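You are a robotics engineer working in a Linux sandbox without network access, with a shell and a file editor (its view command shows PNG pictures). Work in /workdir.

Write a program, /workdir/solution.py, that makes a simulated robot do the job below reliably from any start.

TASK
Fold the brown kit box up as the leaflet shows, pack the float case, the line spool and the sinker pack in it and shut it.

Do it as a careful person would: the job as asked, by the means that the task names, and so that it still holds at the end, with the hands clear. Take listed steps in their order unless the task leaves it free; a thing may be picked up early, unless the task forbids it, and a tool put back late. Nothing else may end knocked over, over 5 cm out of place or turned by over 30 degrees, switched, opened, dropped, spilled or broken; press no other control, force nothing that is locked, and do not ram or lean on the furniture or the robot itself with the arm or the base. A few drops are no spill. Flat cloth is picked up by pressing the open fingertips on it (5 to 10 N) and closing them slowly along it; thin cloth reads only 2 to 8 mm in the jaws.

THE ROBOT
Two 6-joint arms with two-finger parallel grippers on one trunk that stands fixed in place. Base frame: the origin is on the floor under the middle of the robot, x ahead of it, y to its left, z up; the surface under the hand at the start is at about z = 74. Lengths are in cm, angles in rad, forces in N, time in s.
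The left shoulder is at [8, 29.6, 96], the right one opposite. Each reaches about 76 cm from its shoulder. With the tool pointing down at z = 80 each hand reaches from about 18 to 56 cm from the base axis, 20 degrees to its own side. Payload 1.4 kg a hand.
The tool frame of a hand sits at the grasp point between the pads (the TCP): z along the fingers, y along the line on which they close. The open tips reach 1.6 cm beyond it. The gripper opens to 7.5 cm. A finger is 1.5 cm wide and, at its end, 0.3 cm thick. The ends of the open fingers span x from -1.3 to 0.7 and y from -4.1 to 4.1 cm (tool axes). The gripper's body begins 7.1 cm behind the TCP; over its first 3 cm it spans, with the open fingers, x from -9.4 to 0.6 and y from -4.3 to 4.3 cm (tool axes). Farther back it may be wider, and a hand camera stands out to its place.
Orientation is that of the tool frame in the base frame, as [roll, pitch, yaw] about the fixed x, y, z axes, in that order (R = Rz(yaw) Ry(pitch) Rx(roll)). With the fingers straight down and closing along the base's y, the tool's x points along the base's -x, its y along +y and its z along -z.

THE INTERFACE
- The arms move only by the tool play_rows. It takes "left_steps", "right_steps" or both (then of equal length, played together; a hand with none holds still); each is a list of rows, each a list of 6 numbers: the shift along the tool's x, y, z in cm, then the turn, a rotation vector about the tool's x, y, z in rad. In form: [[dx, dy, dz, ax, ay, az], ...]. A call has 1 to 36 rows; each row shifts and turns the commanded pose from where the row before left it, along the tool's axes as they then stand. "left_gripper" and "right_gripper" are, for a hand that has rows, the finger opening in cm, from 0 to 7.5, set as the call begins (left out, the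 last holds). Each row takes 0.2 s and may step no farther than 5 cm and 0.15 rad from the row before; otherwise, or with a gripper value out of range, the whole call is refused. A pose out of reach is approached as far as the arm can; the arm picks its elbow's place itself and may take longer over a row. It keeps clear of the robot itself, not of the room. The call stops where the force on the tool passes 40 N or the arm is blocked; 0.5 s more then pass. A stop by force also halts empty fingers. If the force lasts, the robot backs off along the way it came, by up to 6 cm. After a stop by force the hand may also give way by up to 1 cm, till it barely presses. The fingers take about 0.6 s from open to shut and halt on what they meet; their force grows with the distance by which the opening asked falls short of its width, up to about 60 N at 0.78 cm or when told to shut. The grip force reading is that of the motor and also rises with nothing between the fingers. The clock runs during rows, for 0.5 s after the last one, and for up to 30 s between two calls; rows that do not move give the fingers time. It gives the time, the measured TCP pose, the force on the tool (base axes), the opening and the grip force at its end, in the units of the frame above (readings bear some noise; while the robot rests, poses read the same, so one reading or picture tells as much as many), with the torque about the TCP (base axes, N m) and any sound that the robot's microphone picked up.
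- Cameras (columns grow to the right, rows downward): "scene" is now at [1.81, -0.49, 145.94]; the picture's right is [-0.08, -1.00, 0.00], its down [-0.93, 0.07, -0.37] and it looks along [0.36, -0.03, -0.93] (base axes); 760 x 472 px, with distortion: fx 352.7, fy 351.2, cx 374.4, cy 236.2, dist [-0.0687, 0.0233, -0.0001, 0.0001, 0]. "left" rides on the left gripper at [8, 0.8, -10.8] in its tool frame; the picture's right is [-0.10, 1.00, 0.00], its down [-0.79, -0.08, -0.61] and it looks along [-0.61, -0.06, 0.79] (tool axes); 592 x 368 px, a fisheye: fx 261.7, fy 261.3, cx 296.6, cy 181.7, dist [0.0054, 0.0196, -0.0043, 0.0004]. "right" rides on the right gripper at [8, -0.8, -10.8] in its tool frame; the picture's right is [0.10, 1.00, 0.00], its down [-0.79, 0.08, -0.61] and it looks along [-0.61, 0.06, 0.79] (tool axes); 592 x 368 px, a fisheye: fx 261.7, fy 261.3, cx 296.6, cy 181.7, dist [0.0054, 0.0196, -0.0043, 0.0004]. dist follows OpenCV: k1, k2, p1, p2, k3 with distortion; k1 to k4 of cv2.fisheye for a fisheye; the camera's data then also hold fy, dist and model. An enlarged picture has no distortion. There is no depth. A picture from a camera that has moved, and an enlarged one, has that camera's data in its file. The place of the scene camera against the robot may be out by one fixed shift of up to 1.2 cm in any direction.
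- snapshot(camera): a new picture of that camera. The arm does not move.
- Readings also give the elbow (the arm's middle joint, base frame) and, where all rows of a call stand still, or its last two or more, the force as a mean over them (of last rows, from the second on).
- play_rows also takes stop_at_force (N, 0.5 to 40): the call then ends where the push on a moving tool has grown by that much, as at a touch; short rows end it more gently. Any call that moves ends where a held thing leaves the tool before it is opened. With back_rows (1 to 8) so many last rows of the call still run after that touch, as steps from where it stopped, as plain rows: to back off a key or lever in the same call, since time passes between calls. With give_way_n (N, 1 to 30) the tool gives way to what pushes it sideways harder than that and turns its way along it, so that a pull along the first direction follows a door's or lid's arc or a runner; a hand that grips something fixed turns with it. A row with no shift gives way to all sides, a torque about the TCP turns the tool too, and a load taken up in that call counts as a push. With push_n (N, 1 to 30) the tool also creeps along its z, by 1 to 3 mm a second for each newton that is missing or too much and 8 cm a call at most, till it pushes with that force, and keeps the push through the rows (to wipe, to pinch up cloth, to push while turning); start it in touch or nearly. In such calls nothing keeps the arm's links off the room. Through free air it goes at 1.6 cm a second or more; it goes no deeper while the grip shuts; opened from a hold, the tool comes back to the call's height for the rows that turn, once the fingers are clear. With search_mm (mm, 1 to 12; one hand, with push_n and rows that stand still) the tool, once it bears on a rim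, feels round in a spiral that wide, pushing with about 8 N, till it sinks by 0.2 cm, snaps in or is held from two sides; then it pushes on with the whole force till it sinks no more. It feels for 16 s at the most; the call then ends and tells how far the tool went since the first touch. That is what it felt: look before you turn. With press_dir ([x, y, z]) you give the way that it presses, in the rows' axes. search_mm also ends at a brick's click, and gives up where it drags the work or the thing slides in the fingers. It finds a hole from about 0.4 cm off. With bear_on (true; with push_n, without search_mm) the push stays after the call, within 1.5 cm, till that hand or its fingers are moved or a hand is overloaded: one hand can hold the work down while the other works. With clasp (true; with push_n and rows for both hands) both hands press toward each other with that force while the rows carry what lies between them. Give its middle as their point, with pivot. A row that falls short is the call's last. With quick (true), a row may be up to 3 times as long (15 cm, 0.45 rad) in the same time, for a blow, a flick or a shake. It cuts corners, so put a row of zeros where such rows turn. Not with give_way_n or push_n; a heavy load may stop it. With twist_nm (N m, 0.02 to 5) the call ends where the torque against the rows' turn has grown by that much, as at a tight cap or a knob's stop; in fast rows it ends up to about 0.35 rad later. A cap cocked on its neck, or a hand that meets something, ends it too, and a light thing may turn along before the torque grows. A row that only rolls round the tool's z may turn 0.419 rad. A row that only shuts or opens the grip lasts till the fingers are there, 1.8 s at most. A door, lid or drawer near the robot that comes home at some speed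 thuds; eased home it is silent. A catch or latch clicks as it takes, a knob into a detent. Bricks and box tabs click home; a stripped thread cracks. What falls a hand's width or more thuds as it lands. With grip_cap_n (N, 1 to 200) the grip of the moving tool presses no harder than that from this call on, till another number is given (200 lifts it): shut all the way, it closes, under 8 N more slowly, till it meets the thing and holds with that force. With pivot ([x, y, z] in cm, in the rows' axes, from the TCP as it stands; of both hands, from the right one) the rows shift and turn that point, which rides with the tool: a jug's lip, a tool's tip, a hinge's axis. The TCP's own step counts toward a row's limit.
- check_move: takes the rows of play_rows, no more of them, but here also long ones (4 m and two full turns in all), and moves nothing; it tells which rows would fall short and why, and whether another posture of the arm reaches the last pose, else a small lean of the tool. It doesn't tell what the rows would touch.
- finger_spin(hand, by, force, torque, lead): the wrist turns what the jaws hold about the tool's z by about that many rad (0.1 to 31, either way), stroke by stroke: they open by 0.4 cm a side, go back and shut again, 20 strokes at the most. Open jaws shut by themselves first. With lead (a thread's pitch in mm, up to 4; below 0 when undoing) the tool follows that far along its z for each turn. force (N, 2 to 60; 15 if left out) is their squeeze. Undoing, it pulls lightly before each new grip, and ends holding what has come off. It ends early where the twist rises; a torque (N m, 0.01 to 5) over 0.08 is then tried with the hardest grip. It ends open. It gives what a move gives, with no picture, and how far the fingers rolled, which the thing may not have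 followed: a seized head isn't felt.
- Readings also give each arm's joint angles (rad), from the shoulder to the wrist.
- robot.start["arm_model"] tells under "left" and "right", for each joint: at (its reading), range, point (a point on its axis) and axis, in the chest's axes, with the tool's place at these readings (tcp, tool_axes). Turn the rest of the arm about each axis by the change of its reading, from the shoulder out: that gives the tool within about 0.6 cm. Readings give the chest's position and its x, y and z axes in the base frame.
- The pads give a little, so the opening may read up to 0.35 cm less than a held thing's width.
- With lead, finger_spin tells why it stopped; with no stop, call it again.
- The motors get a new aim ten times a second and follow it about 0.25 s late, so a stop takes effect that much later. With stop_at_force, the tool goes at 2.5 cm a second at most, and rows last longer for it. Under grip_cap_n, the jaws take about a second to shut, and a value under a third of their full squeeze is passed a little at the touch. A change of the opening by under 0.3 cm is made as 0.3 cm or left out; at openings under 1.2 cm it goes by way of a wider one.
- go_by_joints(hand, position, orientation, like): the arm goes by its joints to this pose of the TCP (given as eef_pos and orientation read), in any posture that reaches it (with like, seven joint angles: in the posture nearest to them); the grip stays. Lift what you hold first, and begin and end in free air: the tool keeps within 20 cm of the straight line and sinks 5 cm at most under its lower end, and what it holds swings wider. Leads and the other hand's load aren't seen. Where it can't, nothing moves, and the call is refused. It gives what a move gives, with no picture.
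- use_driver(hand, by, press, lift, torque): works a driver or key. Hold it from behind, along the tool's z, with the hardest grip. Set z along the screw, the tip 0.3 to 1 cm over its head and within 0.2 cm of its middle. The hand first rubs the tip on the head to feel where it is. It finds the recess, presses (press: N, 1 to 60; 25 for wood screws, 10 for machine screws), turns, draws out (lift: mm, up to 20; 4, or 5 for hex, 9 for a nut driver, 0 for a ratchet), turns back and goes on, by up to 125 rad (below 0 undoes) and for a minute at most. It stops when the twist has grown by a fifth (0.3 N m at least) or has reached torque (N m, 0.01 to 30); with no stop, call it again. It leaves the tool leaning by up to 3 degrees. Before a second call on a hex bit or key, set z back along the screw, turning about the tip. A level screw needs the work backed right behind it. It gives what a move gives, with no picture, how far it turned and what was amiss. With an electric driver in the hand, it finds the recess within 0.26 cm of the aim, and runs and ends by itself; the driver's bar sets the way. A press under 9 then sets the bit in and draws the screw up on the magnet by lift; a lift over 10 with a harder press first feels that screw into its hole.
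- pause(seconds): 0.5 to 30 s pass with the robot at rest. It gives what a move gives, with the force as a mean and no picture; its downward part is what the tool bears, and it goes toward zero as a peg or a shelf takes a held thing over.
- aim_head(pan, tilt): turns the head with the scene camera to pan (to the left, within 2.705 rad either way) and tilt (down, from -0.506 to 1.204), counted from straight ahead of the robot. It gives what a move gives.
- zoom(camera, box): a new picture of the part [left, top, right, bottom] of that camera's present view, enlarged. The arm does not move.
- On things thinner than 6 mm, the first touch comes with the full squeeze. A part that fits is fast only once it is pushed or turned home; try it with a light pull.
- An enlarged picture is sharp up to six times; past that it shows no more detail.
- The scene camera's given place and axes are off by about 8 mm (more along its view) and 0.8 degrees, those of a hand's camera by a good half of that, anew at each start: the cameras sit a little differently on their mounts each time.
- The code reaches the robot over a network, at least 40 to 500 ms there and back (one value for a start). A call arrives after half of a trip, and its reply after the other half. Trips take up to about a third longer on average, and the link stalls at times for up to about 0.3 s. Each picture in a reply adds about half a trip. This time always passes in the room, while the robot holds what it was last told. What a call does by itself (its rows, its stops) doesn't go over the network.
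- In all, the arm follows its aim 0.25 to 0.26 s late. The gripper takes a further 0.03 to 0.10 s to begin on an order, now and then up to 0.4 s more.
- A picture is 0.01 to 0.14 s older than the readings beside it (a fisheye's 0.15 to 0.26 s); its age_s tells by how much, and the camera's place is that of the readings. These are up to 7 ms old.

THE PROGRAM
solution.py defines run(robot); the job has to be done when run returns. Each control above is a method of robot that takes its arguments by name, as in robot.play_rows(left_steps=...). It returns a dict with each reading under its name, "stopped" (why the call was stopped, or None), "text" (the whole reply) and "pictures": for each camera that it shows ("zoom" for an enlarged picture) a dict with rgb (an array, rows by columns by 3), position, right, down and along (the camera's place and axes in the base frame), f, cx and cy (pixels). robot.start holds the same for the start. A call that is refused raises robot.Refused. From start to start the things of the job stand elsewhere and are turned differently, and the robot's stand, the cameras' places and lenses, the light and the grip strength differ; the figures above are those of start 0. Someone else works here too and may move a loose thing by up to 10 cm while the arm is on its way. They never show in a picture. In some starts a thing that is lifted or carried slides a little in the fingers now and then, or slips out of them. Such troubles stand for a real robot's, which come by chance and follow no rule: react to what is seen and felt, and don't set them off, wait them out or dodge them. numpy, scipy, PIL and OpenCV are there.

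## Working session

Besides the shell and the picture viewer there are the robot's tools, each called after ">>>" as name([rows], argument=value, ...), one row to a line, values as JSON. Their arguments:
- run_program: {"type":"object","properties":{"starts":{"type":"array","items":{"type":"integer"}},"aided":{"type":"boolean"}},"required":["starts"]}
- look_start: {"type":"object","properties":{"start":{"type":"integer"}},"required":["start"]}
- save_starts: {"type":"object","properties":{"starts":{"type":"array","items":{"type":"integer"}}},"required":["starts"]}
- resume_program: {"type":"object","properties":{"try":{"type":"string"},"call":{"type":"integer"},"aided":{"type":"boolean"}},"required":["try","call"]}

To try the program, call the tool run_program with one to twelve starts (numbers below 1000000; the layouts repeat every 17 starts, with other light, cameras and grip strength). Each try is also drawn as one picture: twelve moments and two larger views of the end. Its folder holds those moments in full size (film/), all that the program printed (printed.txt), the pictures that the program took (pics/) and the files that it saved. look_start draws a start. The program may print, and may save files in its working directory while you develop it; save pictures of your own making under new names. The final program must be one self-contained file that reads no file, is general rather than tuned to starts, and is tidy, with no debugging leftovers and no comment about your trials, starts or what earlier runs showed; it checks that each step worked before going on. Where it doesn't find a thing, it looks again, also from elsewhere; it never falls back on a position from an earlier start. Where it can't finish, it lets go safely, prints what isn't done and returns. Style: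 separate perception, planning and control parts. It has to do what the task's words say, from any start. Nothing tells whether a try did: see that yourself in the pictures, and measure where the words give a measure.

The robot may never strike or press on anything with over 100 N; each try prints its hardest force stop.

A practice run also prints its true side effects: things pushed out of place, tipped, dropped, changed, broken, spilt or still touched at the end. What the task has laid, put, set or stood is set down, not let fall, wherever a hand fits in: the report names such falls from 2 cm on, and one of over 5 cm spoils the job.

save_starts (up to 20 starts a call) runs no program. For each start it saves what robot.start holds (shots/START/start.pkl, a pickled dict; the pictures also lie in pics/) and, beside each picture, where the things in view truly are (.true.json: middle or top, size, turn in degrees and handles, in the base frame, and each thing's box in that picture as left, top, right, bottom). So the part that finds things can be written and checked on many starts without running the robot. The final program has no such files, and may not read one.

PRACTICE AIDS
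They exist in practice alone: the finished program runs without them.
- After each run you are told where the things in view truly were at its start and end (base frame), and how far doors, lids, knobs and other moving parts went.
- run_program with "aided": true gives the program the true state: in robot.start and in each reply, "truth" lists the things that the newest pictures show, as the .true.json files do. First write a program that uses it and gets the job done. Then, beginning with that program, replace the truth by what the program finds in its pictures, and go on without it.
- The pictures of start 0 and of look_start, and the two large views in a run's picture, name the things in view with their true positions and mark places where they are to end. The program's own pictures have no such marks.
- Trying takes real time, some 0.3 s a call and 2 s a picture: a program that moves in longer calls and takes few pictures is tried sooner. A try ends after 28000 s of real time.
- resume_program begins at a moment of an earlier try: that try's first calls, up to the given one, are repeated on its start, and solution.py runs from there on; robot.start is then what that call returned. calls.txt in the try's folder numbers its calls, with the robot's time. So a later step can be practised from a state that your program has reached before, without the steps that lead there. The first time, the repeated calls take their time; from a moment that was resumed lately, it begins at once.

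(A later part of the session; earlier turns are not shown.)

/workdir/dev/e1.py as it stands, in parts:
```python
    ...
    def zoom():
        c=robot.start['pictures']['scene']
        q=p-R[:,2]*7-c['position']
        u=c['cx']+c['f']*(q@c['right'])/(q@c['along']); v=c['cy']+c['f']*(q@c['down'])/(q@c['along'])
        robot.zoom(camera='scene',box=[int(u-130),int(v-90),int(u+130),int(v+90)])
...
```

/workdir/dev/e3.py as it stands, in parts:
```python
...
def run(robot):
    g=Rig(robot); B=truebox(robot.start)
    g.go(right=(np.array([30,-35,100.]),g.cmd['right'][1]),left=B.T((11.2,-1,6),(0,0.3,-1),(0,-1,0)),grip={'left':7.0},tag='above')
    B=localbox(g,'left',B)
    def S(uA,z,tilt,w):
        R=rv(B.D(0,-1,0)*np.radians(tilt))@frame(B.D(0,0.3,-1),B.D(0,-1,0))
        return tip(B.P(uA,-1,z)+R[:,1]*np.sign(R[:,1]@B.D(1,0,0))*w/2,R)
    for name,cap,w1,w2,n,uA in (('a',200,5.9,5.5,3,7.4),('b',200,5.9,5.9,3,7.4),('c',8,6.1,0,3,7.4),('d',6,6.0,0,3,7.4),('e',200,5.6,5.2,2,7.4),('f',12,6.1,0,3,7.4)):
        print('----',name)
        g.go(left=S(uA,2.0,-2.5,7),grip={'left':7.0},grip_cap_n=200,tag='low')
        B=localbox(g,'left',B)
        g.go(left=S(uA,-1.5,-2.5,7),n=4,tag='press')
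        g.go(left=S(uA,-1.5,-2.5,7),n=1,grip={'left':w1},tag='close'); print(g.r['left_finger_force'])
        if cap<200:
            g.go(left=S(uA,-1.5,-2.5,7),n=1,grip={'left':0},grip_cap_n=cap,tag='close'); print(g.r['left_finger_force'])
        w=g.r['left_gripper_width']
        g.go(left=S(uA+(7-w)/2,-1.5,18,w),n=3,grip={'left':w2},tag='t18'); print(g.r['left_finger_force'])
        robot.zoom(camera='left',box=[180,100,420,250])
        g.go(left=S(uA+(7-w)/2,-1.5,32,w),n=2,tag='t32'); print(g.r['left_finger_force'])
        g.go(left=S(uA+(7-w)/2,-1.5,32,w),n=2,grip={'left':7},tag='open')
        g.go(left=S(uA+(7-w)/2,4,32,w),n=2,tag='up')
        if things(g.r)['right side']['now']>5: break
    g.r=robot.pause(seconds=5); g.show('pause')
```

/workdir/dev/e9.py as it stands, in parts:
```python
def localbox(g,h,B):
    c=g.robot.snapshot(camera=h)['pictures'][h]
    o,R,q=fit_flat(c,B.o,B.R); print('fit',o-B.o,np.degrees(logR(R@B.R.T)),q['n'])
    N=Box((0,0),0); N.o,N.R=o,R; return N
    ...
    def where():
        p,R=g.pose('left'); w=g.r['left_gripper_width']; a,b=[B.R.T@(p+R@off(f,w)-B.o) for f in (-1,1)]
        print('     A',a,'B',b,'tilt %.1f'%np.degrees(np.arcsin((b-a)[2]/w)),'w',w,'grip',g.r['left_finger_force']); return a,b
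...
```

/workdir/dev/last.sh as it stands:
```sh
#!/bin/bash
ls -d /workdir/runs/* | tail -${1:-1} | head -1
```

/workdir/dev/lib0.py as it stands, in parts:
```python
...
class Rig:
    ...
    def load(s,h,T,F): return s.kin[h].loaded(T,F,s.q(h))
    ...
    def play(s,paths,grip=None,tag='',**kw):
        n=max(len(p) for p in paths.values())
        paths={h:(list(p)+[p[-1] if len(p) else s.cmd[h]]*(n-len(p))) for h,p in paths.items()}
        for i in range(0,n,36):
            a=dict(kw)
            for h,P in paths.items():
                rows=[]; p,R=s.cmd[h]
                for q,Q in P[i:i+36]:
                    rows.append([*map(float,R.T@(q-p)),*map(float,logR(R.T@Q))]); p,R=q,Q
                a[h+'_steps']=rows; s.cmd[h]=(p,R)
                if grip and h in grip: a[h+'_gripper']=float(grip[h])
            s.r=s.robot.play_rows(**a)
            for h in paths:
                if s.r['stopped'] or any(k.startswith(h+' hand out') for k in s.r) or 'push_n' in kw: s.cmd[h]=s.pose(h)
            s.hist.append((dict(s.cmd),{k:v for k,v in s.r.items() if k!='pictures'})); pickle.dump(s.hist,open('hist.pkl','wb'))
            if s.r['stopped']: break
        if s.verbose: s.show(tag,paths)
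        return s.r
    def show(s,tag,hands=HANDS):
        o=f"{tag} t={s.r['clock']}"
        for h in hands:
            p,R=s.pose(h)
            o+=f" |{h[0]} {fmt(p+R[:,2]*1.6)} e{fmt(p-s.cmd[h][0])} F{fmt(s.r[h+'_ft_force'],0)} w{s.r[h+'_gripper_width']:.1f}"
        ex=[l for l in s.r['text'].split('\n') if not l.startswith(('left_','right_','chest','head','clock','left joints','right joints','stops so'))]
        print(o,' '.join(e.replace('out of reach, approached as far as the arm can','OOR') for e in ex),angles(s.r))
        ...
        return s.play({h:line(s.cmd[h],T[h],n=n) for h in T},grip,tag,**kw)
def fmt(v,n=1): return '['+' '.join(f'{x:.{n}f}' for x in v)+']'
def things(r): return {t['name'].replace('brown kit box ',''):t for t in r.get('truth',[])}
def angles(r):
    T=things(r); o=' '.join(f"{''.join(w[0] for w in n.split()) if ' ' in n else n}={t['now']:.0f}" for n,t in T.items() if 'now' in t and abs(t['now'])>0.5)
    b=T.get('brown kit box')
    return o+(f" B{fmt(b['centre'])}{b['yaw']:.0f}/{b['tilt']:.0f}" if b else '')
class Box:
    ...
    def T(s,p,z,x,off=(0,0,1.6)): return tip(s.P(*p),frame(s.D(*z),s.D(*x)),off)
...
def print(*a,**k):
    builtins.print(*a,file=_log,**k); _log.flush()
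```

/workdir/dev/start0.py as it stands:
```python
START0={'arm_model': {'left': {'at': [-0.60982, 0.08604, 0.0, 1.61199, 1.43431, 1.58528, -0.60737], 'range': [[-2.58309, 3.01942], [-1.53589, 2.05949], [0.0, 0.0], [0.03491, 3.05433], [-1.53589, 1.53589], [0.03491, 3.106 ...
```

```bash
cd /workdir; cat > dev/t5.py <<'EOF'
import pickle,sys
exec(open('dev/lib0.py').read().split('import builtins')[0])
for d in ('017','018'):
  H=pickle.load(open(f'runs/{d}_start3/hist.pkl','rb'))
  for c,r in H[2:14]:
    R=Rot.from_euler('xyz',r['left_orientation']).as_matrix()
    F=R.T@r['left_ft_force']; M=R.T@r['left_moment']*100; M=M-np.cross([0,0,1.6],F)
    print(r['clock'],F,M,'y=%.1f'%(M[0]/F[2]),r['left_gripper_width'],r['left_finger_force'],angles(r)[:8])
EOF
python3 dev/t5.py
```

```text
6.9 [-0.59  0.26 -5.19] [20.32  4.68  0.91] y=-3.9 7.5 0.2  B[42.4 
8.5 [-1.71 -3.59 -6.38] [ 26.56  10.48 -10.11] y=-4.2 7.5 0.2  B[42.6 
10.2 [ -1.11   8.79 -28.59] [111.7   23.89   5.3 ] y=-3.9 7.41 0.1  B[42.6 
11.3 [ -1.09   6.07 -27.48] [102.46  21.56  -0.12] y=-3.7 7.44 0.0  B[42.6 
12.3 [ -1.3   -2.37 -26.47] [-109.77    4.82    3.78] y=4.1 7.11 10.9 rs=1 B[4
13.2 [ -1.6   -1.44 -26.05] [-94.36   3.61   1.84] y=3.6 6.9 15.1 rs=2 B[4
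14.2 [ -0.18  -2.58 -25.52] [-104.41    0.81    1.28] y=4.1 6.87 14.6 rs=4 B[4
15.3 [ -0.77  -4.11 -24.76] [-109.      0.95    0.25] y=4.4 6.87 14.4 rs=7 B[4
16.2 [  0.62  -5.97 -26.09] [-117.67   -4.89    4.78] y=4.5 6.84 12.7 rs=11 B[
17.1 [-1.32  0.59 -0.28] [ 0.44  5.09 -1.36] y=-1.5 6.33 0.0  B[42.9 
18.3 [  1.36 -10.49 -27.02] [-101.51   -3.98    8.29] y=3.8 5.97 0.2  B[42.9 
19.3 [  0.32 -12.39 -24.96] [-89.65  -5.13   4.06] y=3.6 5.55 0.0  B[42.9 
6.8 [ 0.44  0.21 -7.53] [27.27 -4.68  4.98] y=-3.6 7.5 0.2  B[42.4 
8.3 [-0.69 -3.52 -4.75] [17.    3.74 -3.16] y=-3.6 7.5 0.2  B[42.4 
9.9 [ -1.66   7.96 -23.67] [95.7  23.05  7.86] y=-4.0 7.44 0.0  B[42.4 
11.0 [  0.29  -0.78 -23.05] [-73.73  -2.53  -1.77] y=3.2 7.35 8.8  B[42.4 
12.0 [  0.13  -0.01 -21.91] [-80.73   2.14   1.43] y=3.7 7.35 8.4 rs=1 B[4
12.9 [ -1.19  -1.37 -20.97] [-89.99   4.     1.21] y=4.3 7.35 8.6 rs=2 B[4
14.6 [ -0.43  -2.73 -20.99] [-96.16   2.8    7.47] y=4.6 7.32 15.9 rs=6 B[4
16.0 [  0.62  -4.06 -22.43] [-104.78   -0.97    3.19] y=4.7 7.29 14.4 rs=9 B[4
17.2 [ -0.52  -5.96 -20.63] [-109.37    3.44   -3.64] y=5.3 7.26 11.9 rs=14 B[
18.4 [ -0.4   -5.6  -20.69] [-97.58   4.06   0.11] y=4.7 7.2 10.2 rs=19 B[
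20.1 [ -0.7   -6.05 -20.74] [-93.95   1.36   6.92] y=4.5 7.05 10.6 rs=22 B[
23.1 [ -1.04  -1.27 -20.57] [-23.97  20.76  -6.  ] y=1.2 3.12 0.1 rs=6 B[4
```

```bash
mkdir -p /workdir/src; cd /workdir; cat > src/a_geom.py <<'EOF'
import itertools

import cv2
import numpy as np
from scipy.ndimage import map_coordinates
from scipy.optimize import least_squares
from scipy.spatial.transform import Rotation

# ======================================================================================
# Geometry helpers.  A pose is a pair (position, rotation matrix); lengths are in cm.
# ======================================================================================

HANDS = ("left", "right")
UP = np.array([0.0, 0.0, 1.0])
TABLE_Z = 74.0


class Trouble(Exception):
    """A step could not be done or did not have its effect."""


def other(hand):
    return "right" if hand == "left" else "left"


def vec(*values):
    return np.array(values, float)


def unit(v):
    return np.asarray(v, float) / np.linalg.norm(v)


def sind(degrees):
    return np.sin(np.radians(degrees))


def cosd(degrees):
    return np.cos(np.radians(degrees))


def rot(w):
    """Rotation matrix of a rotation vector."""
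    return cv2.Rodrigues(np.asarray(w, float))[0]


def turn(axis, degrees):
    return rot(unit(axis) * np.radians(degrees))


def rotvec(R):
    return Rotation.from_matrix(R).as_rotvec()


def frame(z, x):
    """Rotation whose z axis is `z` and whose x axis is as near to `x` as can be."""
    z = unit(z)
    x = unit(np.asarray(x, float) - z * (z @ x))
    return np.column_stack([x, np.cross(z, x), z])


def straight(a, b, step=3.0, angle=0.12, rows=1):
    """Evenly spaced poses from `a` (left out) to `b`."""
    w = rotvec(a[1].T @ b[1])
    n = max(rows, int(np.ceil(max(np.linalg.norm(b[0] - a[0]) / step, np.linalg.norm(w) / angle))))
    return [(a[0] + (b[0] - a[0]) * i / n, a[1] @ rot(w * i / n)) for i in range(1, n + 1)]


def tool_at(point, R, on_tool=(0.0, 0.0, 1.6)):
    """Tool pose that brings the tool's point `on_tool` (default: the fingertips) to `point`."""
    return np.asarray(point, float) - R @ np.asarray(on_tool, float), R


def shifted(pose, by):
    return pose[0] + by, pose[1]


def backed(pose, distance):
    return pose[0] - distance * pose[1][:, 2], pose[1]

EOF
cat > src/b_box.py <<'EOF'

# ======================================================================================
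# The kit box.  Its frame: origin on the table under the base's middle, v toward the lid,
# u across, z up.  Panels are given as they lie in the flat blank; angles are in degrees.
# ======================================================================================

CARD = 0.3


def _panels():
    """name -> (parent, a point of the crease, direction away from the crease, outline)."""
    def mirrored(half):
        return half + [(-u, v) for u, v in half[::-1]]

    table = {
        "base": (None, (0, 0), (0, 1), mirrored([(8.65, -8.15), (8.65, 8.15)])),
        "front": ("base", (0, -8.15), (0, -1), mirrored([(8.8, -13.25), (8.8, -8.15)])),
        "top": ("front", (0, -13.25), (0, -1), mirrored([(8.4, -13.93), (8.4, -13.25)])),
        "inner": ("top", (0, -13.93), (0, -1), mirrored(
            [(3.05, -18.93), (3.15, -19.22), (6.4, -19.22), (6.5, -18.93), (8.1, -18.93), (8.4, -13.93)])),
        "back": ("base", (0, 8.15), (0, 1), mirrored([(8.65, 8.15), (8.65, 13.26)])),
        "lid": ("back", (0, 13.26), (0, 1), mirrored([(8.3, 13.26), (8.3, 28.55)])),
        "flap": ("lid", (0, 28.55), (0, 1), mirrored([(7.75, 28.55), (6.6, 33.0)])),
    }
    wall = [(8.65, -7.9), (13.77, -7.9), (13.77, 7.9), (8.65, 7.9)]
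    ear = [(8.97, 7.82), (13.6, 7.82), (13.6, 11.8), (12.65, 13.8), (8.97, 13.8)]
    wing = [(8.2, 13.95), (9.3, 14.15), (10.2, 14.75), (11.4, 16.4), (12.55, 18.75), (12.55, 26.35), (8.2, 28.0)]
    for s, tag in ((1, "+"), (-1, "-")):
        table["side" + tag] = ("base", (8.65 * s, 0), (s, 0), [(s * u, v) for u, v in wall])
        table["wing" + tag] = ("lid", (8.2 * s, 22), (s, 0), [(s * u, v) for u, v in wing])
        for e, end in ((-1, "front"), (1, "back")):
            table[f"{end} ear{tag}"] = ("side" + tag, (11.3 * s, 7.82 * e), (0, e), [(s * u, e * v) for u, v in ear])
    return {name: (parent, vec(*at, CARD / 2), vec(*out, 0), np.array(outline, float))
            for name, (parent, at, out, outline) in table.items()}


PANELS = _panels()
CREASES = [name for name in PANELS if name != "base"]


class Box:
    """Pose of the base and angles of all creases."""

    def __init__(self, origin, R, angles=None):
        self.origin, self.R = np.asarray(origin, float), R
        self.angles = dict(angles or dict.fromkeys(CREASES, 0.0))

    @classmethod
    def on_table(cls, x, y, yaw, angles=None):
        return cls((x, y, TABLE_Z), turn(UP, yaw), angles)

    @property
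    def yaw(self):
        return np.degrees(np.arctan2(self.R[1, 0], self.R[0, 0]))

    def point(self, *uvz):
        return self.origin + self.R @ vec(*uvz)

    def way(self, *uvz):
        return self.R @ vec(*uvz)

    def local(self, points):
        return (points - self.origin) @ self.R

    def placements(self):
        """name -> (shift, rotation) that takes a panel from the flat blank to where it is."""
        placed = {"base": (self.origin, self.R)}
        for name in CREASES:
            parent, at, out, _ = PANELS[name]
            t, R = placed[parent]
            folded = R @ rot(vec(out[1], -out[0], 0) * np.radians(self.angles[name]))
            placed[name] = (t + R @ at - folded @ at, folded)
        return placed

EOF
cat > src/d_kin.py <<'EOF'

# ======================================================================================
# Planning: kinematics
# ======================================================================================

class Kinematics:
    """One arm: a base joint, three parallel pitch joints, a wrist yaw and a roll."""

    JOINTS = [0, 1, 3, 4, 5, 6]
    STIFFNESS = vec(80, 80, 80, 10, 10, 10) * 100     # N cm / rad

    def __init__(self, start, hand):
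        model, chest = start["arm_model"][hand], np.array(start["chest axes"]).T
        origin = np.array(start["chest position"])
        self.limits = np.array(model["range"])[self.JOINTS]
        self.points = np.array(model["point"])[self.JOINTS] @ chest.T + origin
        self.axes = np.array([unit(chest @ a) for a in np.array(model["axis"])[self.JOINTS]])
        self.tool = (chest @ model["tcp"] + origin,
                     Rotation.from_matrix(chest @ np.array(model["tool_axes"]).T).as_matrix())
        self.tool, self.points, self.axes = self.chain(-np.array(model["at"])[self.JOINTS])
        self.wrist = self.points[4] + self.axes[4] * (self.axes[4] @ (self.points[5] - self.points[4]))

    def chain(self, q):
        """Tool pose, and a point and the direction of each joint's axis."""
        R, t, points, axes = np.eye(3), np.zeros(3), np.zeros((6, 3)), np.zeros((6, 3))
        for i in range(6):
            points[i], axes[i] = R @ self.points[i] + t, R @ self.axes[i]
            step = rot(axes[i] * q[i])
            R, t = step @ R, step @ (t - points[i]) + points[i]
        return (R @ self.tool[0] + t, R @ self.tool[1]), points, axes

    def pose(self, q):
        return self.chain(q)[0]

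    def solve(self, pose):
        """Elbow-up joint angles of a tool pose, and their least distance from a limit (rad)."""
        D = pose[1] @ self.tool[1].T
        wrist = pose[0] + D @ (self.wrist - self.tool[0]) - self.points[0]
        ahead = unit(np.cross(self.axes[1], UP))
        F = np.column_stack([ahead, np.cross(UP, ahead), UP])
        x, y, z = wrist @ F
        heading = np.arctan2(y, x)
        M = rot(-UP * heading) @ F.T @ D @ F
        s = np.sign(self.axes[4] @ ahead)
        yaw = np.arccos(np.clip(M[1, 1], -1, 1))
        pitch, roll = np.arctan2(s * M[0, 1], s * M[2, 1]), np.arctan2(s * M[1, 0], -s * M[1, 2])
        shoulder, elbow, joint, centre = [complex(*((p - self.points[0]) @ F)[[2, 0]])
                                          for p in (*self.points[1:4], self.wrist)]
        upper, fore = elbow - shoulder, joint - elbow
        span = complex(z, np.hypot(x, y)) - (centre - joint) * np.exp(1j * pitch) - shoulder
        cosine = (abs(span) ** 2 - abs(upper) ** 2 - abs(fore) ** 2) / (2 * abs(upper) * abs(fore))
        bend = np.arccos(np.clip(cosine, -1, 1))
        q2 = bend - np.angle(fore / upper)
        q1 = np.angle(span / (upper + fore * np.exp(1j * q2)))
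        q = vec(heading * np.sign(self.axes[0] @ UP), q1, q2, pitch - q1 - q2, yaw, roll)
        q = (q + np.pi) % (2 * np.pi) - np.pi
        room = min((q - self.limits[:, 0]).min(), (self.limits[:, 1] - q).min())
        return q, min(room, 2 * (0.97 - cosine))

    def pushing(self, pose, force, at=None):
        """The command under which the soft arm stands at `pose` and exerts `force` at `at`."""
        q, _ = self.solve(pose)
        rest, points, axes = self.chain(q)
        at = pose[0] + 1.6 * pose[1][:, 2] if at is None else at
        bent = self.pose(q + np.cross(axes, at - points) @ force / self.STIFFNESS)
        return pose[0] + bent[0] - rest[0], bent[1] @ rest[1].T @ pose[1]

EOF
cat > dev/t6.py <<'EOF'
import pickle
for f in ('a_geom','b_box','d_kin'): exec(open(f'src/{f}.py').read())
np.set_printoptions(precision=3,suppress=True)
rng=np.random.default_rng(0)
import time
for s in (3,8):
  st=pickle.load(open(f'shots/{s}/start.pkl','rb'))
  print(st['chest position'],st['chest axes'])
  for h in HANDS:
    K=Kinematics(st,h); E=[];t=time.time()
    for i in range(300):
        q=rng.uniform([-1,-0.3,0.6,-1.4,0.4,-2],[1,1.3,2.3,1.4,2.7,2]); T=K.pose(q); q2,m=K.solve(T)
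        if np.linalg.norm(T[0][:2]-K.points[0][:2])>25: E.append(abs(q-q2).max())
    print(h,np.percentile(E,[50,90,100]),time.time()-t, K.solve((np.array(st[h+'_eef_pos']),Rotation.from_euler('xyz',st[h+'_orientation']).as_matrix())),st[h+'_joint angles'])
EOF
python3 dev/t6.py
```

```text
[-0.01, 0.01, 96.0] [[1.0, 0.0004, 0.0], [-0.0004, 1.0, 0.0], [0.0, 0.0, 1.0]]
left [0.    0.    0.001] 0.05341815948486328 (array([-0.61 ,  0.085,  1.613,  1.433,  1.585, -0.606]), np.float64(0.10257823786247999)) [-0.609, 0.086, 0.0, 1.613, 1.435, 1.585, -0.607]
right [0.    0.001 0.002] 0.053344011306762695 (array([0.594, 0.365, 1.499, 1.269, 1.578, 0.593]), np.float64(0.26659710059775654)) [0.593, 0.367, 0.0, 1.497, 1.269, 1.578, 0.592]
[-0.01, -0.0, 95.99] [[1.0, 0.0004, 0.0], [-0.0004, 1.0, 0.0], [0.0, 0.0, 1.0]]
left [0.    0.001 0.001] 0.054129838943481445 (array([-0.844,  0.401,  1.445,  1.282,  1.583, -0.841]), np.float64(0.2535856037280879)) [-0.845, 0.4, 0.0, 1.449, 1.281, 1.583, -0.841]
right [0.    0.    0.001] 0.05650758743286133 (array([0.797, 0.356, 1.514, 1.293, 1.58 , 0.794]), np.float64(0.24258921986732473)) [0.798, 0.356, 0.0, 1.515, 1.293, 1.58, 0.794]
```

```bash
cd /workdir; cat > src/c_vision.py <<'EOF'

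# ======================================================================================
# Perception: cameras, and fitting the box model to a picture
# ======================================================================================

def project(camera, points):
    """Pixel coordinates of points in the base frame."""
    q = np.asarray(points, float) - camera["position"]
    x, y, z = q @ camera["right"], q @ camera["down"], q @ camera["along"]
    k = camera.get("dist")
    if camera.get("model") == "fisheye":
        r = np.hypot(x, y) + 1e-12
        t = np.arctan2(r, z)
        scale = t * np.polyval([*k[::-1], 1], t * t) / r
    else:
        scale = 1 / np.maximum(z, 1e-3)
        if camera.get("model") == "radial":
            scale = scale * np.polyval([k[4], k[1], k[0], 1], np.minimum((x * x + y * y) * scale ** 2, 2.5))
    return np.stack([camera["cx"] + camera["f"] * x * scale,
                     camera["cy"] + camera.get("fy", camera["f"]) * y * scale], -1)


def sample(image, uv):
    return map_coordinates(image, [uv[..., 1], uv[..., 0]], order=1, mode="nearest")


def _panel_solids():
    """Each panel as half-spaces: its two faces first, then the sides of its convex hull."""
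    solids = {}
    for name, (*_, outline) in PANELS.items():
        hull = cv2.convexHull(outline.astype(np.float32))[:, 0].astype(float)
        side = np.roll(hull, -1, 0) - hull
        out = np.column_stack([side[:, 1], -side[:, 0], 0 * side[:, 0]]) / np.linalg.norm(side, axis=1)[:, None]
        solids[name] = (np.vstack([UP, -UP, out]), np.r_[CARD, 0, (out[:, :2] * hull).sum(1)])
    return solids


def _panel_rims(spacing=0.5):
    """Points along the rims of both faces of each panel: panel's number, point, direction."""
    rows = []
    for i, (*_, outline) in enumerate(PANELS.values()):
        for a, b in zip(outline, np.roll(outline, -1, 0)):
            length = np.linalg.norm(b - a)
            if length > 0.9:
                rows += [(i, *(a + (b - a) * t / length), z, *((b - a) / length), 0)
                         for t in np.linspace(0.3, length - 0.3, int(length / spacing)) for z in (0, CARD)]
    rows = np.array(rows)
    return rows[:, 0].astype(int), rows[:, 1:4], rows[:, 4:]


SOLIDS = _panel_solids()
RIM_PANEL, RIM_POINT, RIM_WAY = _panel_rims()


def cast(box, eye, targets):
    """First hit of the rays from `eye` through `targets`: panel (-1: none), face, ray parameter."""
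    panel, face, depth = np.full(len(targets), -1), np.zeros(len(targets), int), np.full(len(targets), np.inf)
    for i, (name, (t, R)) in enumerate(box.placements().items()):
        normals, offsets = SOLIDS[name]
        rate = (targets - eye) @ (R @ normals.T) + 1e-12
        reach = (offsets - normals @ (R.T @ (eye - t))) / rate
        entering = np.where(rate < 0, reach, -np.inf)
        enter, leave = entering.max(1), np.where(rate > 0, reach, np.inf).min(1)
        hit = (enter < leave) & (enter > 0) & (enter < depth)
        panel[hit], face[hit], depth[hit] = i, np.minimum(entering.argmax(1), 2)[hit], enter[hit]
    return panel, face, depth


def rim_points(box, which=slice(None), flat=RIM_POINT):
    shifts, turns = (np.array(x)[RIM_PANEL[which]] for x in zip(*box.placements().values()))
    return shifts + np.einsum("nij,nj->ni", turns, flat[which])


def silhouette(box, camera):
    """Rim points that stand against the background: their numbers, pixels and outward normals."""
    eye, points = camera["position"], rim_points(box)
    across = np.cross(rim_points(box, flat=RIM_POINT + RIM_WAY) - points, points - eye)
    across /= np.linalg.norm(across, axis=1)[:, None] + 1e-9
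    one, two = (cast(box, eye, points + s * 0.04 * across)[0] for s in (1, -1))
    across *= np.where(one < 0, 1, -1)[:, None]
    keep = np.flatnonzero(((one < 0) != (two < 0)) & (cast(box, eye, points + 0.35 * across)[0] < 0))
    uv = project(camera, points[keep])
    way = project(camera, rim_points(box, keep, RIM_POINT + 0.05 * RIM_WAY)) - uv
    normal = way[:, ::-1] * (1, -1) / (np.linalg.norm(way, axis=1)[:, None] + 1e-9)
    normal *= np.sign((normal * (project(camera, points[keep] + 0.05 * across[keep]) - uv)).sum(1))[:, None]
    height, width = camera["rgb"].shape[:2]
    inside = (uv > 4).all(1) & (uv < (width - 5, height - 5)).all(1)
    return keep[inside], uv[inside], normal[inside]


def fit_box(camera, box, spread=None, shift=1.0, tilt=0.1, reaches=(40, 20, 10, 5, 3, 3)):
    """Fit the box to a picture, in the frame in which that picture's camera is given."""
    spread = spread or {}
    rgb = camera["rgb"].astype(np.float32)
    redness = cv2.GaussianBlur(rgb[..., 0] - rgb[..., 1], (0, 0), 0.8)
    light = cv2.GaussianBlur(rgb.sum(2), (0, 0), 0.8) + 20
    pivot = camera["position"] + camera["along"] * np.linalg.norm(box.origin - camera["position"])
    sigma = np.r_[[shift] * 3, [tilt] * 3, list(spread.values())]

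    def moved(x):
        R = rot(x[3:6])
        angles = dict(box.angles, **{name: box.angles[name] + d for name, d in zip(spread, x[6:])})
        return Box(pivot + R @ (box.origin - pivot) + x[:3], R @ box.R, angles)

    x = np.zeros(len(sigma))
    for reach in reaches:
        which, uv, normal = silhouette(moved(x), camera)
        steps = np.arange(-reach - 2, reach + 2.01, 0.5)
        line = uv[:, None] + steps[None, :, None] * normal[:, None]
        red = sample(redness, line)
        hue = red / sample(light, line)
        drop = red[:, 2:-6] - red[:, 6:-2]
        score = np.where((hue[:, :-8] > 0.025) & (hue[:, 8:] < -0.02), drop, 0) * np.exp(-0.5 * (steps[4:-4] / reach) ** 2)
        i, k = np.arange(len(uv)), np.clip(score.argmax(1), 1, score.shape[1] - 2)
        a, b, c = drop[i, k - 1], drop[i, k], drop[i, k + 1]
        offset = steps[4:-4][k] + 0.25 * np.clip((a - c) / (a - 2 * b + c - 1e-6), -1, 1)
        good = score.max(1) > 6
        which, seen, normal = which[good], (uv + offset[:, None] * normal)[good], normal[good]
        noise = max(0.5, reach / 6)

        def misfit(x):
            return np.r_[((project(camera, rim_points(moved(x), which)) - seen) * normal).sum(1) / noise, x / sigma]

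        result = least_squares(misfit, x, x_scale=sigma, loss="soft_l1" if reach > 8 else "cauchy", max_nfev=12)
        x = result.x
    return moved(x), int((abs(result.fun[:len(which)]) < 2).sum())

EOF
cat > src/e_arm.py <<'EOF'

# ======================================================================================
# Control: the arms
# ======================================================================================

class Stopped(Trouble):
    """A move ended early or fell short."""


class Arms:
    """Keeps each hand's commanded pose, and turns absolute poses into rows."""

    def __init__(self, robot):
        self.robot, self.reply = robot, robot.start
        self.kinematics = {h: Kinematics(robot.start, h) for h in HANDS}
        self.command = {h: self.pose(h) for h in HANDS}

    def pose(self, hand):
        return (np.array(self.reply[hand + "_eef_pos"], float),
                Rotation.from_euler("xyz", self.reply[hand + "_orientation"]).as_matrix())

    def tip(self, hand, on_tool=(0.0, 0.0, 1.6)):
        p, R = self.pose(hand)
        return p + R @ on_tool

    def force(self, hand):
        return np.array(self.reply[hand + "_ft_force"], float)

    def opening(self, hand):
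        return self.reply[hand + "_gripper_width"]

    def squeeze(self, hand):
        return self.reply[hand + "_finger_force"]

    def load_centre(self, hand):
        """Where, along the tool's y, the fingertips bear their load."""
        R = self.pose(hand)[1]
        force = R.T @ self.force(hand)
        moment = R.T @ self.reply[hand + "_moment"] * 100 - np.cross((0, 0, 1.6), force)
        return moment[0] / min(force[2], -2.0)

    def rows(self, hand, poses):
        rows, (p, R) = [], self.command[hand]
        for q, Q in poses:
            rows.append([*map(float, R.T @ (q - p)), *map(float, rotvec(R.T @ Q))])
            p, R = q, Q
        return rows

    def follow(self, hand, poses, grip=None, **options):
        """Go through the poses; raises Stopped where the arm did not."""
        path, last = [], self.command[hand]
        for pose in poses:
            path += straight(last, pose, 4.5, 0.14)
            last = pose
        if grip is not None:
            options[hand + "_gripper"] = float(np.clip(grip, 0, 7.5))
        for i in range(0, len(path), 36):
            part = path[i:i + 36]
            self.reply = self.robot.play_rows(**{hand + "_steps": self.rows(hand, part)}, **options)
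            self.command[hand] = part[-1]
            short = [key for key in self.reply if key.startswith(hand + " hand out of reach")]
            if self.reply["stopped"] or short:
                self.command[hand] = self.pose(hand)
                raise Stopped(f"{hand} hand: {self.reply['stopped'] or 'out of reach'}")

    def go(self, hand, pose, rows=1, step=3.0, **options):
        self.follow(hand, straight(self.command[hand], pose, step, rows=rows), **options)

    def hold_still(self, hand, rows=2, **options):
        self.follow(hand, [self.command[hand]] * rows, **options)

    def sweep(self, hand, a, b):
        """Poses from `a` to `b` along which the joints turn evenly and the tool does not sag."""
        kin = self.kinematics[hand]
        qa, qb = kin.solve(a)[0], kin.solve(b)[0]
        n = max(2, int(np.ceil(max(abs(qb - qa).max() / 0.11, np.linalg.norm(b[0] - a[0]) / 4))))
        poses = []
        for s in np.arange(1, n) / n:
            p, R = kin.pose(qa + (qb - qa) * s)
            p[2] = max(p[2], min(a[0][2], b[0][2]))
            poses.append((p, R))
        return poses + [b]

    def travel(self, hand, pose, height=12.0, **options):
        """Go to a pose by way of free air, with the tool `height` above the table on the way."""
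        def raised(T):
            return shifted(T, UP * max(0.0, TABLE_Z + height - T[0][2]))

        a, b = raised(self.command[hand]), raised(pose)
        self.follow(hand, [a] + self.sweep(hand, a, b) + straight(b, pose, 3.0), **options)

EOF
cat > dev/dbg.py <<'EOF'

# ---- development only
import builtins, pickle
np.set_printoptions(precision=2, suppress=True, linewidth=200)
_log=open('log.txt','w')
def print(*a,**k):
    builtins.print(*a,file=_log,**k); _log.flush()
def fmt(v,n=1): return '['+' '.join(f'{x:.{n}f}' for x in v)+']'
TRUE={'right side':'side+','left side':'side-','right front ear':'front ear+','left front ear':'front ear-','right back ear':'back ear+','left back ear':'back ear-',
 'front wall':'front','wall top':'top','inner wall':'inner','back wall':'back','lid':'lid','lid flap':'flap','right lid wing':'wing+','left lid wing':'wing-'}
ABBR={'side+':'s+','side-':'s-','front ear+':'fe+','front ear-':'fe-','back ear+':'be+','back ear-':'be-','front':'F','top':'T','inner':'I','back':'B','lid':'L','flap':'fl','wing+':'w+','wing-':'w-'}
class Truth:
    def __init__(s): s.box=Box.on_table(0,0,0); s.tilt=0; s.items={}; s.shown={}
    def take(s,r):
        for t in r.get('truth',[]):
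            n=t['name'].replace('brown kit box ','')
            if n in TRUE: s.box.angles[TRUE[n]]=t['now']
            elif n=='brown kit box': s.box=Box.on_table(*t['centre'][:2],t['yaw'],s.box.angles); s.tilt=t['tilt']; s.z=t['centre'][2]
            else: s.items[n]=t
    def text(s,full=False):
        o=' '.join(f'{ABBR[k]}={v:.0f}' for k,v in s.box.angles.items() if (full and abs(v)>0.5) or abs(v-s.shown.get(k,0))>0.9)
        s.shown.update({k:v for k,v in s.box.angles.items() if abs(v-s.shown.get(k,0))>0.9})
        b=f' B{fmt(s.box.origin[:2])}{s.box.yaw%360:.0f}'+(f'/{s.tilt:.0f}' if s.tilt else '')
        if b!=s.shown.get('b') or full: o+=b
        s.shown['b']=b; return o
truth=Truth()
class Spy:
    """wraps the robot: logs each call"""
    def __init__(s,robot):
        s.r=robot; s.start=dict(robot.start); s.Refused=robot.Refused; s.n=0; s.quiet=False; truth.take(s.start)
        if 'arm_model' not in s.start: s.start.update({k:START0[k] for k in ('arm_model','chest axes','chest position')})
    def __getattr__(s,name):
        def call(**k):
            r=getattr(s.r,name)(**k); s.n+=1; truth.take(r)
            if name=='play_rows' and not s.quiet:
                o=f"#{s.n} {r['clock']:.0f}s"
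                for h in HANDS:
                    if h+'_steps' in k:
                        R=Rotation.from_euler('xyz',r[h+'_orientation']).as_matrix(); b=truth.box
                        o+=f" {h[0]}{fmt(b.local(np.array(r[h+'_eef_pos'])+1.6*R[:,2]))} F{fmt(-b.R.T@r[h+'_ft_force'],0)} w{r[h+'_gripper_width']:.1f}/{r[h+'_finger_force']:.0f}"
                ex=[l[:90] for l in r['text'].split('\n') if not l.startswith(('left_','right_','chest','head','clock','left joints','right joints','stops so','truth'))]
                print(o,truth.text(),*ex)
            return r
        return call
def relook(A,h,box=None):
    c=A.robot.snapshot(camera=h)['pictures'][h]; t=truth.box
    b,n=fit_box(c,t); print('  fit',h,fmt(b.origin-t.origin),fmt(np.degrees(rotvec(b.R@t.R.T))),n); return b
EOF
cat dev/start0.py | cut -c1-200; cat > dev/t7.py <<'EOF'
import pickle,json,time,sys
for f in ('a_geom','b_box','c_vision'): exec(open(f'src/{f}.py').read())
sys.path.insert(0,'dev'); from util import load
np.set_printoptions(precision=2,suppress=True)
import glob
for f in sorted(glob.glob('runs/018_start3/pics/*_left.png'))[1:3]:
    c=load(f); t=time.time(); B=Box.on_table(42.4,-0.3,169); b,n=fit_box(c,B); print(b.origin-B.origin,np.degrees(rotvec(b.R@B.R.T)),n,time.time()-t)
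EOF
python3 dev/t7.py; grep fit runs/018_start3/log.txt
```

```text
START0={'arm_model': {'left': {'at': [-0.60982, 0.08604, 0.0, 1.61199, 1.43431, 1.58528, -0.60737], 'range': [[-2.58309, 3.01942], [-1.53589, 2.05949], [0.0, 0.0], [0.03491, 3.05433], [-1.53589, 1.535
[-0.27  0.25  0.66] [-0.84  0.31  0.94] 132 0.15272879600524902
[-0.19  0.73  0.46] [-0.96  0.78  1.92] 115 0.1481180191040039
fit [-0.27  0.25  0.64] [-0.84  0.22  0.95] 128
fit [ 0.07  0.45 -0.2 ] [-0.13  0.44  0.98] 122
```

```bash
cd /workdir; cat > src/f_ops.py <<'EOF'

# ======================================================================================
# Planning: ways to place a hand
# ======================================================================================

PLATE_X, PLATE_Z = 16.8, 88.5
HAND_CORNERS = np.array([(x, y, z) for x in (-9.4, 0.6) for y in (-4.3, 4.3) for z in (-7.1, -12.0)]
                        + [(x, y, z) for x in (6.0, 10.5) for y in (-3.0, 3.0) for z in (-9.0, -13.5)])


def cramp(arms, hand, poses):
    """How hard a run of poses is for an arm: 0 is easy, above 1 is not to be tried."""
    worst = 0.0
    for pose in poses:
        corners = pose[0] + HAND_CORNERS @ pose[1].T
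        plate = np.maximum(corners[:, 0] - PLATE_X, abs(corners[:, 2] - PLATE_Z) - 4).min()
        worst = max(worst, 1 - arms.kinematics[hand].solve(pose)[1] / 0.25, 1.3 - plate / 3)
    return worst


def best_way(arms, ways, what):
    """The easiest of several ways; each has `hand`, `cost` and `poses()`."""
    rated = [(cramp(arms, w.hand, w.poses()), w) for w in ways]
    rated = sorted((r for r in rated if r[0] < 0.95), key=lambda r: r[0] + r[1].cost)
    if not rated:
        raise Trouble(f"no way to reach the {what}")
    print('  way', what, f'{rated[0][0]:.2f}', {k: v for k, v in vars(rated[0][1]).items() if k not in ('box', 'kin')})
    return rated[0][1]


class Straddle:
    """Open jaws across a crease: the anchor finger stands inside it, the lifter outside the panel."""

    ANCHOR, LIFTER = -1, 1

    def __init__(self, arms, box, panel, hand, along, lean, facing):
        self.kin, self.box, self.panel, self.hand = arms.kinematics[hand], box, panel, hand
        self.along, self.lean, self.facing = along, lean, facing
        _, at, out, outline = PANELS[panel]
        self.length = np.median(np.sort((outline - at[:2]) @ out[:2])[-2:]) - (0.29 if panel == "inner" else 0)
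        self.length += 0.68 if panel == "inner" else 0
        self.wide = min(7.5, self.length + 2.5)
        self.cost = abs(lean) / 40 + abs(along) / 40

    def axes(self):
        _, at, out, _ = PANELS[self.panel]
        crease = PANELS["top"][1] if self.panel == "inner" else at
        out, up = self.box.way(*out), self.box.way(*UP)
        return self.box.point(*crease[:2], 0) + self.along * np.cross(out, up), out, np.cross(out, up), up

    def on_tool(self, finger, opening):
        corner = 0.05 + 0.5 * np.clip(self.lean * self.facing / 4, -1, 1)
        return corner, -finger * self.facing * opening / 2 * -1, 1.6

    def pose(self, finger, reach, height, tilt, opening, inward=0.0, down=0.0):
        """Command that has a fingertip `reach` outside the crease, pushing with the given forces."""
        crease, out, axis, up = self.axes()
        R = turn(axis, tilt) @ frame(-up * cosd(self.lean) - axis * sind(self.lean), axis * self.facing)
        point = crease + reach * out + height * up
        return self.kin.pushing(tool_at(point, R, self.on_tool(finger, opening)), -inward * out - down * up, point)

    def measure(self, arms, finger):
        crease, out, _, up = self.axes()
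        tip = arms.tip(self.hand, self.on_tool(finger, arms.opening(self.hand))) - crease
        return tip @ out, tip @ up

    def poses(self):
        return [self.pose(self.LIFTER, self.length + 0.7, h, -6, self.wide) for h in (6, 0)] + [
            self.pose(self.ANCHOR, -2.2, 0.3, t, 6.5, down=f) for t in (-4, 30) for f in (0, 22)]


class Pinch:
    """Jaws on the two faces of an upright side wall."""

    def __init__(self, box, side, hand, v, lean, facing):
        self.box, self.side, self.hand, self.v, self.lean, self.facing = box, side, hand, v, lean, facing
        self.cost = abs(lean) / 80 + abs(v - 3) / 40
        self.goal = box

    def pose(self, box, height=2.6):
        R = frame(box.way(0, -sind(self.lean), -cosd(self.lean)), box.way(0, self.facing, 0))
        return tool_at(box.point(8.65 * self.side, self.v, height), R)

    def poses(self):
        return [self.pose(b, h) for b in (self.box, self.goal) for h in (2.6, 9)]


# ======================================================================================
# Control: the steps of the job
# ======================================================================================

def park(arms, hand):
    s = 1 if hand == "left" else -1
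    arms.travel(hand, (vec(24, 42 * s, 100), frame(vec(0, 0, -1), vec(-1, 0, 0))), 16)


def fold_flat_panel(arms, box, panel, over, rounds=4):
    """Lift a panel off the table with one hand, and fold it `over` degrees past upright."""
    way = best_way(arms, [Straddle(arms, box, panel, *choice) for choice in itertools.product(
        HANDS, (-3, 0, 3) if "wing" in panel else (0,) if panel == "inner" else (-4, 0, 4), range(-20, 21, 5), (1, -1))], panel)
    hand, A, B, length, wide = way.hand, way.ANCHOR, way.LIFTER, way.length, way.wide
    park(arms, other(hand))
    arms.travel(hand, way.pose(B, length + 0.7, 3.0, -6, wide), grip=wide)
    way.box = relook(arms, hand)
    arms.go(hand, way.pose(B, length + 0.8, 0.8, -6, wide))
    arms.go(hand, way.pose(B, length + 0.8, -0.3, -6, wide, 1, 5), rows=3)
    floor = way.measure(arms, B)[1]
    arms.go(hand, way.pose(B, length - 1.0, floor, -6, wide, 3, 5), rows=5)
    anchor, height = way.measure(arms, A)[0] + 0.4, floor + CARD

    def standing(tilt, opening, down=22):
        return way.pose(A, anchor, height, tilt, opening, 0, down)

    arms.go(hand, standing(-6, wide), rows=4)
    asked = wide
    for tilt in np.arange(-4, 3, 1.5):
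        asked -= 0.3 * (arms.squeeze(hand) < 7)
        arms.go(hand, standing(tilt, arms.opening(hand)), rows=2, grip=asked, grip_cap_n=200)
        if arms.squeeze(hand) >= 7 and arms.load_centre(hand) * way.facing * A > 2.5:
            break
    inside, contact = arms.opening(hand) - length, 0.1

    def span(t):
        return inside * cosd(t) + np.sqrt(max(length ** 2 - (contact + inside * sind(t)) ** 2, 0))

    arms.follow(hand, [standing(t, span(t)) for t in np.linspace(tilt, 30, 15)[1:]], grip=span(30) - 0.8, grip_cap_n=17)
    for _ in range(rounds):
        clear = min(wide, arms.opening(hand) + 1.5)
        arms.go(hand, standing(20, clear), rows=2, grip=clear)
        arms.go(hand, standing(2, clear), rows=4)
        arms.go(hand, standing(2, clear - 1), rows=3, grip=0, grip_cap_n=14)
        contact = np.sqrt(max(length ** 2 - max(arms.opening(hand) - inside, 0) ** 2, 0))
        arms.follow(hand, [standing(t, span(t)) for t in np.linspace(2, over, 8)[1:]], grip=0, grip_cap_n=17)
        if arms.opening(hand) < inside + 1.0:
            break
    arms.go(hand, standing(over, arms.opening(hand)), rows=3, grip=0, grip_cap_n=17)
    clear = inside + 2.5
    arms.go(hand, standing(0, clear, 8), rows=5, grip=clear)
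    arms.follow(hand, [way.pose(A, anchor, h, 0, clear) for h in (0.8, 3, 6, 9)])


def move_box(arms, box, side, x, y, yaw):
    """Slide the box over the table by an upright side wall."""
    ways = [Pinch(box, side, *choice) for choice in itertools.product(HANDS, (-3, 0, 3), range(-30, 31, 10), (1, -1))]
    for way in ways:
        way.goal = Box.on_table(x, y, yaw)
    way = best_way(arms, ways, "side wall")
    hand = way.hand
    arms.travel(hand, way.pose(box, 8), grip=4.5)
    seen = relook(arms, hand)
    arms.go(hand, way.pose(seen))
    arms.hold_still(hand, 4, grip=0, grip_cap_n=15)
    D = way.goal.R @ box.R.T
    goal = Box(seen.origin + way.goal.origin - box.origin + 0.2 * UP, D @ seen.R)
    arms.go(hand, way.pose(goal), step=1.5)
    arms.hold_still(hand, 2, grip=4.5)
    arms.go(hand, way.pose(goal, 9))

EOF
cat > dev/x1.py <<'EOF'
def survey(A):
    A.robot.zoom(camera='scene',box=[190,90,570,330])
def run(robot):
    A=Arms(Spy(robot))
    fold_flat_panel(A,truth.box,'side+',20)
    move_box(A,truth.box,1,36,2,180)
    fold_flat_panel(A,truth.box,'side-',20)
    park(A,'left'); park(A,'right'); survey(A)
EOF
cat > dev/b.sh <<'EOF'
#!/bin/bash
cd /workdir; cat src/[a-f]*.py dev/start0.py dev/dbg.py "$@" > solution.py; python3 -c "import ast;ast.parse(open('solution.py').read())"
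EOF
chmod +x dev/b.sh; dev/b.sh dev/x1.py
cat > dev/t8.py <<'EOF'
import pickle
for f in ('a_geom','b_box','c_vision','d_kin','e_arm','f_ops'): exec(open(f'src/{f}.py').read())
np.set_printoptions(precision=2,suppress=True)
class R: start=pickle.load(open('shots/3/start.pkl','rb'))
A=Arms(R); box=Box.on_table(42.4,-0.3,169)
for f in (1,-1):
  for lean in (10,-10):
    w=Straddle(A,box,'side+','left',0,lean,f); T=w.pose(1,5.12,0,0,7)
    print(f,lean,box.local(T[0]+T[1]@w.on_tool(1,7)),box.local(T[0]+T[1]@w.on_tool(-1,7)),[box.local(T[0]+T[1]@[x,0,1.6])[2] for x in (0.55,-0.45)])
EOF
python3 dev/t8.py
```

```text
1 10 [13.77 -0.   -0.  ] [20.77  0.   -0.  ] [np.float64(-1.4210854715202004e-14), np.float64(0.17364817766691942)]
1 -10 [13.77 -0.    0.  ] [20.77  0.    0.  ] [np.float64(0.17364817766693363), np.float64(0.0)]
-1 10 [13.77 -0.    0.  ] [20.77  0.    0.  ] [np.float64(0.17364817766693363), np.float64(0.0)]
-1 -10 [13.77  0.   -0.  ] [20.77  0.   -0.  ] [np.float64(-1.4210854715202004e-14), np.float64(0.17364817766691942)]
```

```bash
cd /workdir; sed -i 's|-finger \* self.facing \* opening / 2 \* -1|-finger * self.facing * opening / 2|; s|way.facing \* A > 2.5|way.facing > 2.5|' src/f_ops.py; dev/b.sh dev/x1.py
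```

```text
(no output)
```

>>> run_program(starts=[3], aided=true)

```text
start 3: the program crashed; ended at 28 s after 18 calls; force stops 0; side effects: none; picture: runs/019_start3/film.png
truly, at the start (base frame, cm): brown kit box middle [42.4, -0.3, 74.1], turned 169.0 degrees; float case middle [44.1, 27.2, 74.9], turned 6.0 degrees; brown kit box inside top [42.4, -0.4, 74.3], turned 169.0 degrees; line spool middle [57.7, 24.4, 74.8], turned -103.0 degrees; sinker pack middle [47.7, -41.4, 74.9], turned -96.0 degrees; brown kit box right back ear middle [29.3, -8.5, 74.1], turned to 0.0 degrees (shut 90.0, open 0.0); brown kit box back wall middle [40.3, -10.8, 74.1], turned to -0.0 degrees (shut 90.0, open 0.0); brown kit box right lid wing middle [28.2, -19.1, 74.1], turned to 0.0 degrees (shut 90.0, open 0.0); brown kit box right side middle [31.4, 2.0, 74.1], turned to 0.0 degrees (shut 90.0, open 0.0); brown kit box lid middle [38.2, -20.8, 74.1], turned to 0.0 degrees (shut 90.0, open 0.0); brown kit box left back ear middle [51.3, -13.0, 74.1], turned to 0.0 degrees (shut 90.0, open 0.0); brown kit box left lid wing middle [48.1, -23.1, 74.1], turned to 0.0 degrees (shut 90.0, open 0.0); brown kit box lid flap middle [36.3, -30.3, 74.1], turned to 0.0 degrees (shut 90.0, open 0.0); brown kit box left side middle [53.4, -2.5, 74.1], turned to 0.0 degrees (shut 90.0, open 0.0); brown kit box right front ear middle [33.6, 12.5, 74.1], turned to -0.0 degrees (shut 90.0, open 0.0); brown kit box front wall middle [44.5, 10.2, 74.1], turned to -0.0 degrees (shut 90.0, open 0.0)
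truly, at the end (base frame, cm): brown kit box middle [42.5, -0.3, 74.2], turned 169.0 degrees; float case middle [44.1, 27.2, 74.9], turned 6.0 degrees; brown kit box inside top [42.5, -0.5, 74.3], turned 169.0 degrees; sinker pack middle [47.7, -41.4, 74.9], turned -96.0 degrees; brown kit box right side middle [31.5, 1.9, 74.2], turned to 0.1 degrees (shut 90.0, open 0.0); brown kit box right back ear middle [29.4, -8.6, 74.2], turned to 0.0 degrees (shut 90.0, open 0.0); brown kit box back wall middle [40.4, -10.8, 74.2], turned to 0.0 degrees (shut 90.0, open 0.0); brown kit box right front ear middle [33.7, 12.5, 74.2], turned to 0.0 degrees (shut 90.0, open 0.0); brown kit box front wall middle [44.6, 10.2, 74.2], turned to 0.0 degrees (shut 90.0, open 0.0); brown kit box right lid wing middle [28.4, -19.1, 74.2], turned to 0.0 degrees (shut 90.0, open 0.0); brown kit box inner wall middle [45.8, 15.8, 74.2], turned to -0.0 degrees (shut 90.0, open 0.0); brown kit box wall top middle [45.2, 13.1, 74.2], turned to -0.0 degrees (shut 90.0, open 0.0); brown kit box lid middle [38.4, -20.8, 74.2], turned to -0.0 degrees (shut 90.0, open 0.0); brown kit box left side middle [53.5, -2.5, 74.2], turned to 0.0 degrees (shut 90.0, open 0.0); brown kit box left back ear middle [51.4, -13.0, 74.2], turned to 0.0 degrees (shut 90.0, open 0.0); brown kit box left front ear middle [55.6, 8.0, 74.2], turned to 0.0 degrees (shut 90.0, open 0.0)
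truly, parts that move: brown kit box right back ear turns from 90 (shut) to 0 (open) degrees: 0 at the start, 0 to 0 on the way, 0 at the end; brown kit box back wall turns from 90 (shut) to 0 (open) degrees: -0 at the start, -0 to -0 on the way, 0 at the end; brown kit box right lid wing turns from 90 (shut) to 0 (open) degrees: 0 at the start, 0 to 0 on the way, 0 at the end; brown kit box right side turns from 90 (shut) to 0 (open) degrees: 0 at the start, 0 to 0.4 on the way, 0.1 at the end; brown kit box lid turns from 90 (shut) to 0 (open) degrees: 0 at the start, 0 to 0 on the way, -0 at the end; brown kit box left back ear turns from 90 (shut) to 0 (open) degrees: 0 at the start, 0 to 0 on the way, 0 at the end; brown kit box left lid wing turns from 90 (shut) to 0 (open) degrees: 0 at the start, 0 to 0 on the way, 0 at the end; brown kit box lid flap turns from 90 (shut) to 0 (open) degrees: 0 at the start, 0 to 0 on the way, 0 at the end
Traceback (most recent call last):
  File "solution.py", line 651, in run
    move_box(A,truth.box,1,36,2,180)
    ~~~~~~~~^^^^^^^^^^^^^^^^^^^^^^^^
  File "solution.py", line 588, in move_box
    arms.travel(hand, way.pose(box, 8), grip=4.5)
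    ~~~~~~~~~~~^^^^^^^^^^^^^^^^^^^^^^^^^^^^^^^^^^
  File "solution.py", line 438, in travel
    self.follow(hand, [a] + self.sweep(hand, a, b) + straight(b, pose, 3.0), **options)
    ~~~~~~~~~~~^^^^^^^^^^^^^^^^^^^^^^^^^^^^^^^^^^^^^^^^^^^^^^^^^^^^^^^^^^^^^^^^^^^^^^^^
  File "solution.py", line 412, in follow
    raise Stopped(f"{hand} hand: {self.reply['stopped'] or 'out of reach'}")
<run_path>.Stopped: left hand: out of reach
```

```bash
cd /workdir; D=$(dev/last.sh); cut -c1-150 $D/log.txt
```

```text
  way side+ 0.00 {'panel': 'side+', 'hand': 'right', 'along': -4, 'lean': -5, 'facing': -1, 'length': np.float64(5.119999999999999), 'wide': 7.5, 'cos
#1 2s l[26.2 -38.1 24.3] F[0 -0 -0] w7.5/0  B[42.4 -0.3]169
#2 5s r[10.7 3.2 3.8] F[1 -1 -1] w7.5/0 
  fit right [-0.0 -0.3 0.3] [0.5 -0.4 -4.4] 135
#4 6s r[11.1 2.9 1.6] F[0 1 0] w7.5/0 
#5 7s r[10.7 2.9 0.6] F[1 0 -8] w7.5/0 
#6 9s r[10.4 3.1 0.5] F[-3 1 -4] w7.5/0  B[42.9 -0.5]168
#7 10s r[11.1 3.2 0.0] F[6 -0 -23] w7.4/0 
#8 11s r[11.1 3.0 0.1] F[4 0 -20] w7.4/0  B[43.0 -0.5]168
#9 12s r[11.1 3.0 0.1] F[0 -1 -20] w7.1/9 
#10 16s r[9.6 3.4 1.7] F[-1 -1 -21] w6.1/0  B[42.9 -0.5]168
#11 16s r[10.7 3.1 1.5] F[1 1 -22] w7.4/0 
#12 18s r[11.2 3.1 0.4] F[0 1 -23] w7.4/0 
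#13 19s r[10.1 3.0 0.3] F[1 1 -20] w5.3/0  B[42.8 -0.4]169
#14 21s r[8.2 3.2 0.5] F[1 -1 -17] w2.0/0  B[42.6 -0.3]169
#15 22s r[7.2 3.2 0.1] F[1 -2 -19] w0.0/43  B[42.5 -0.3]169
#16 24s r[9.6 3.0 0.5] F[-0 1 -9] w4.5/0 
#17 25s r[9.1 3.2 8.8] F[-0 -0 1] w4.5/0 
  way side wall 0.00 {'side': 1, 'hand': 'left', 'v': 3, 'lean': 0, 'facing': -1, 'cost': 0.0, 'goal': <<run_path>.Box object at 0x7fbcfd4f1f70>}
#18 28s l[7.5 -20.0 18.1] F[-0 0 -0] w4.5/0  left hand out of reach, approached as far as the arm can: row 9 (row 9: the arm would meet
```

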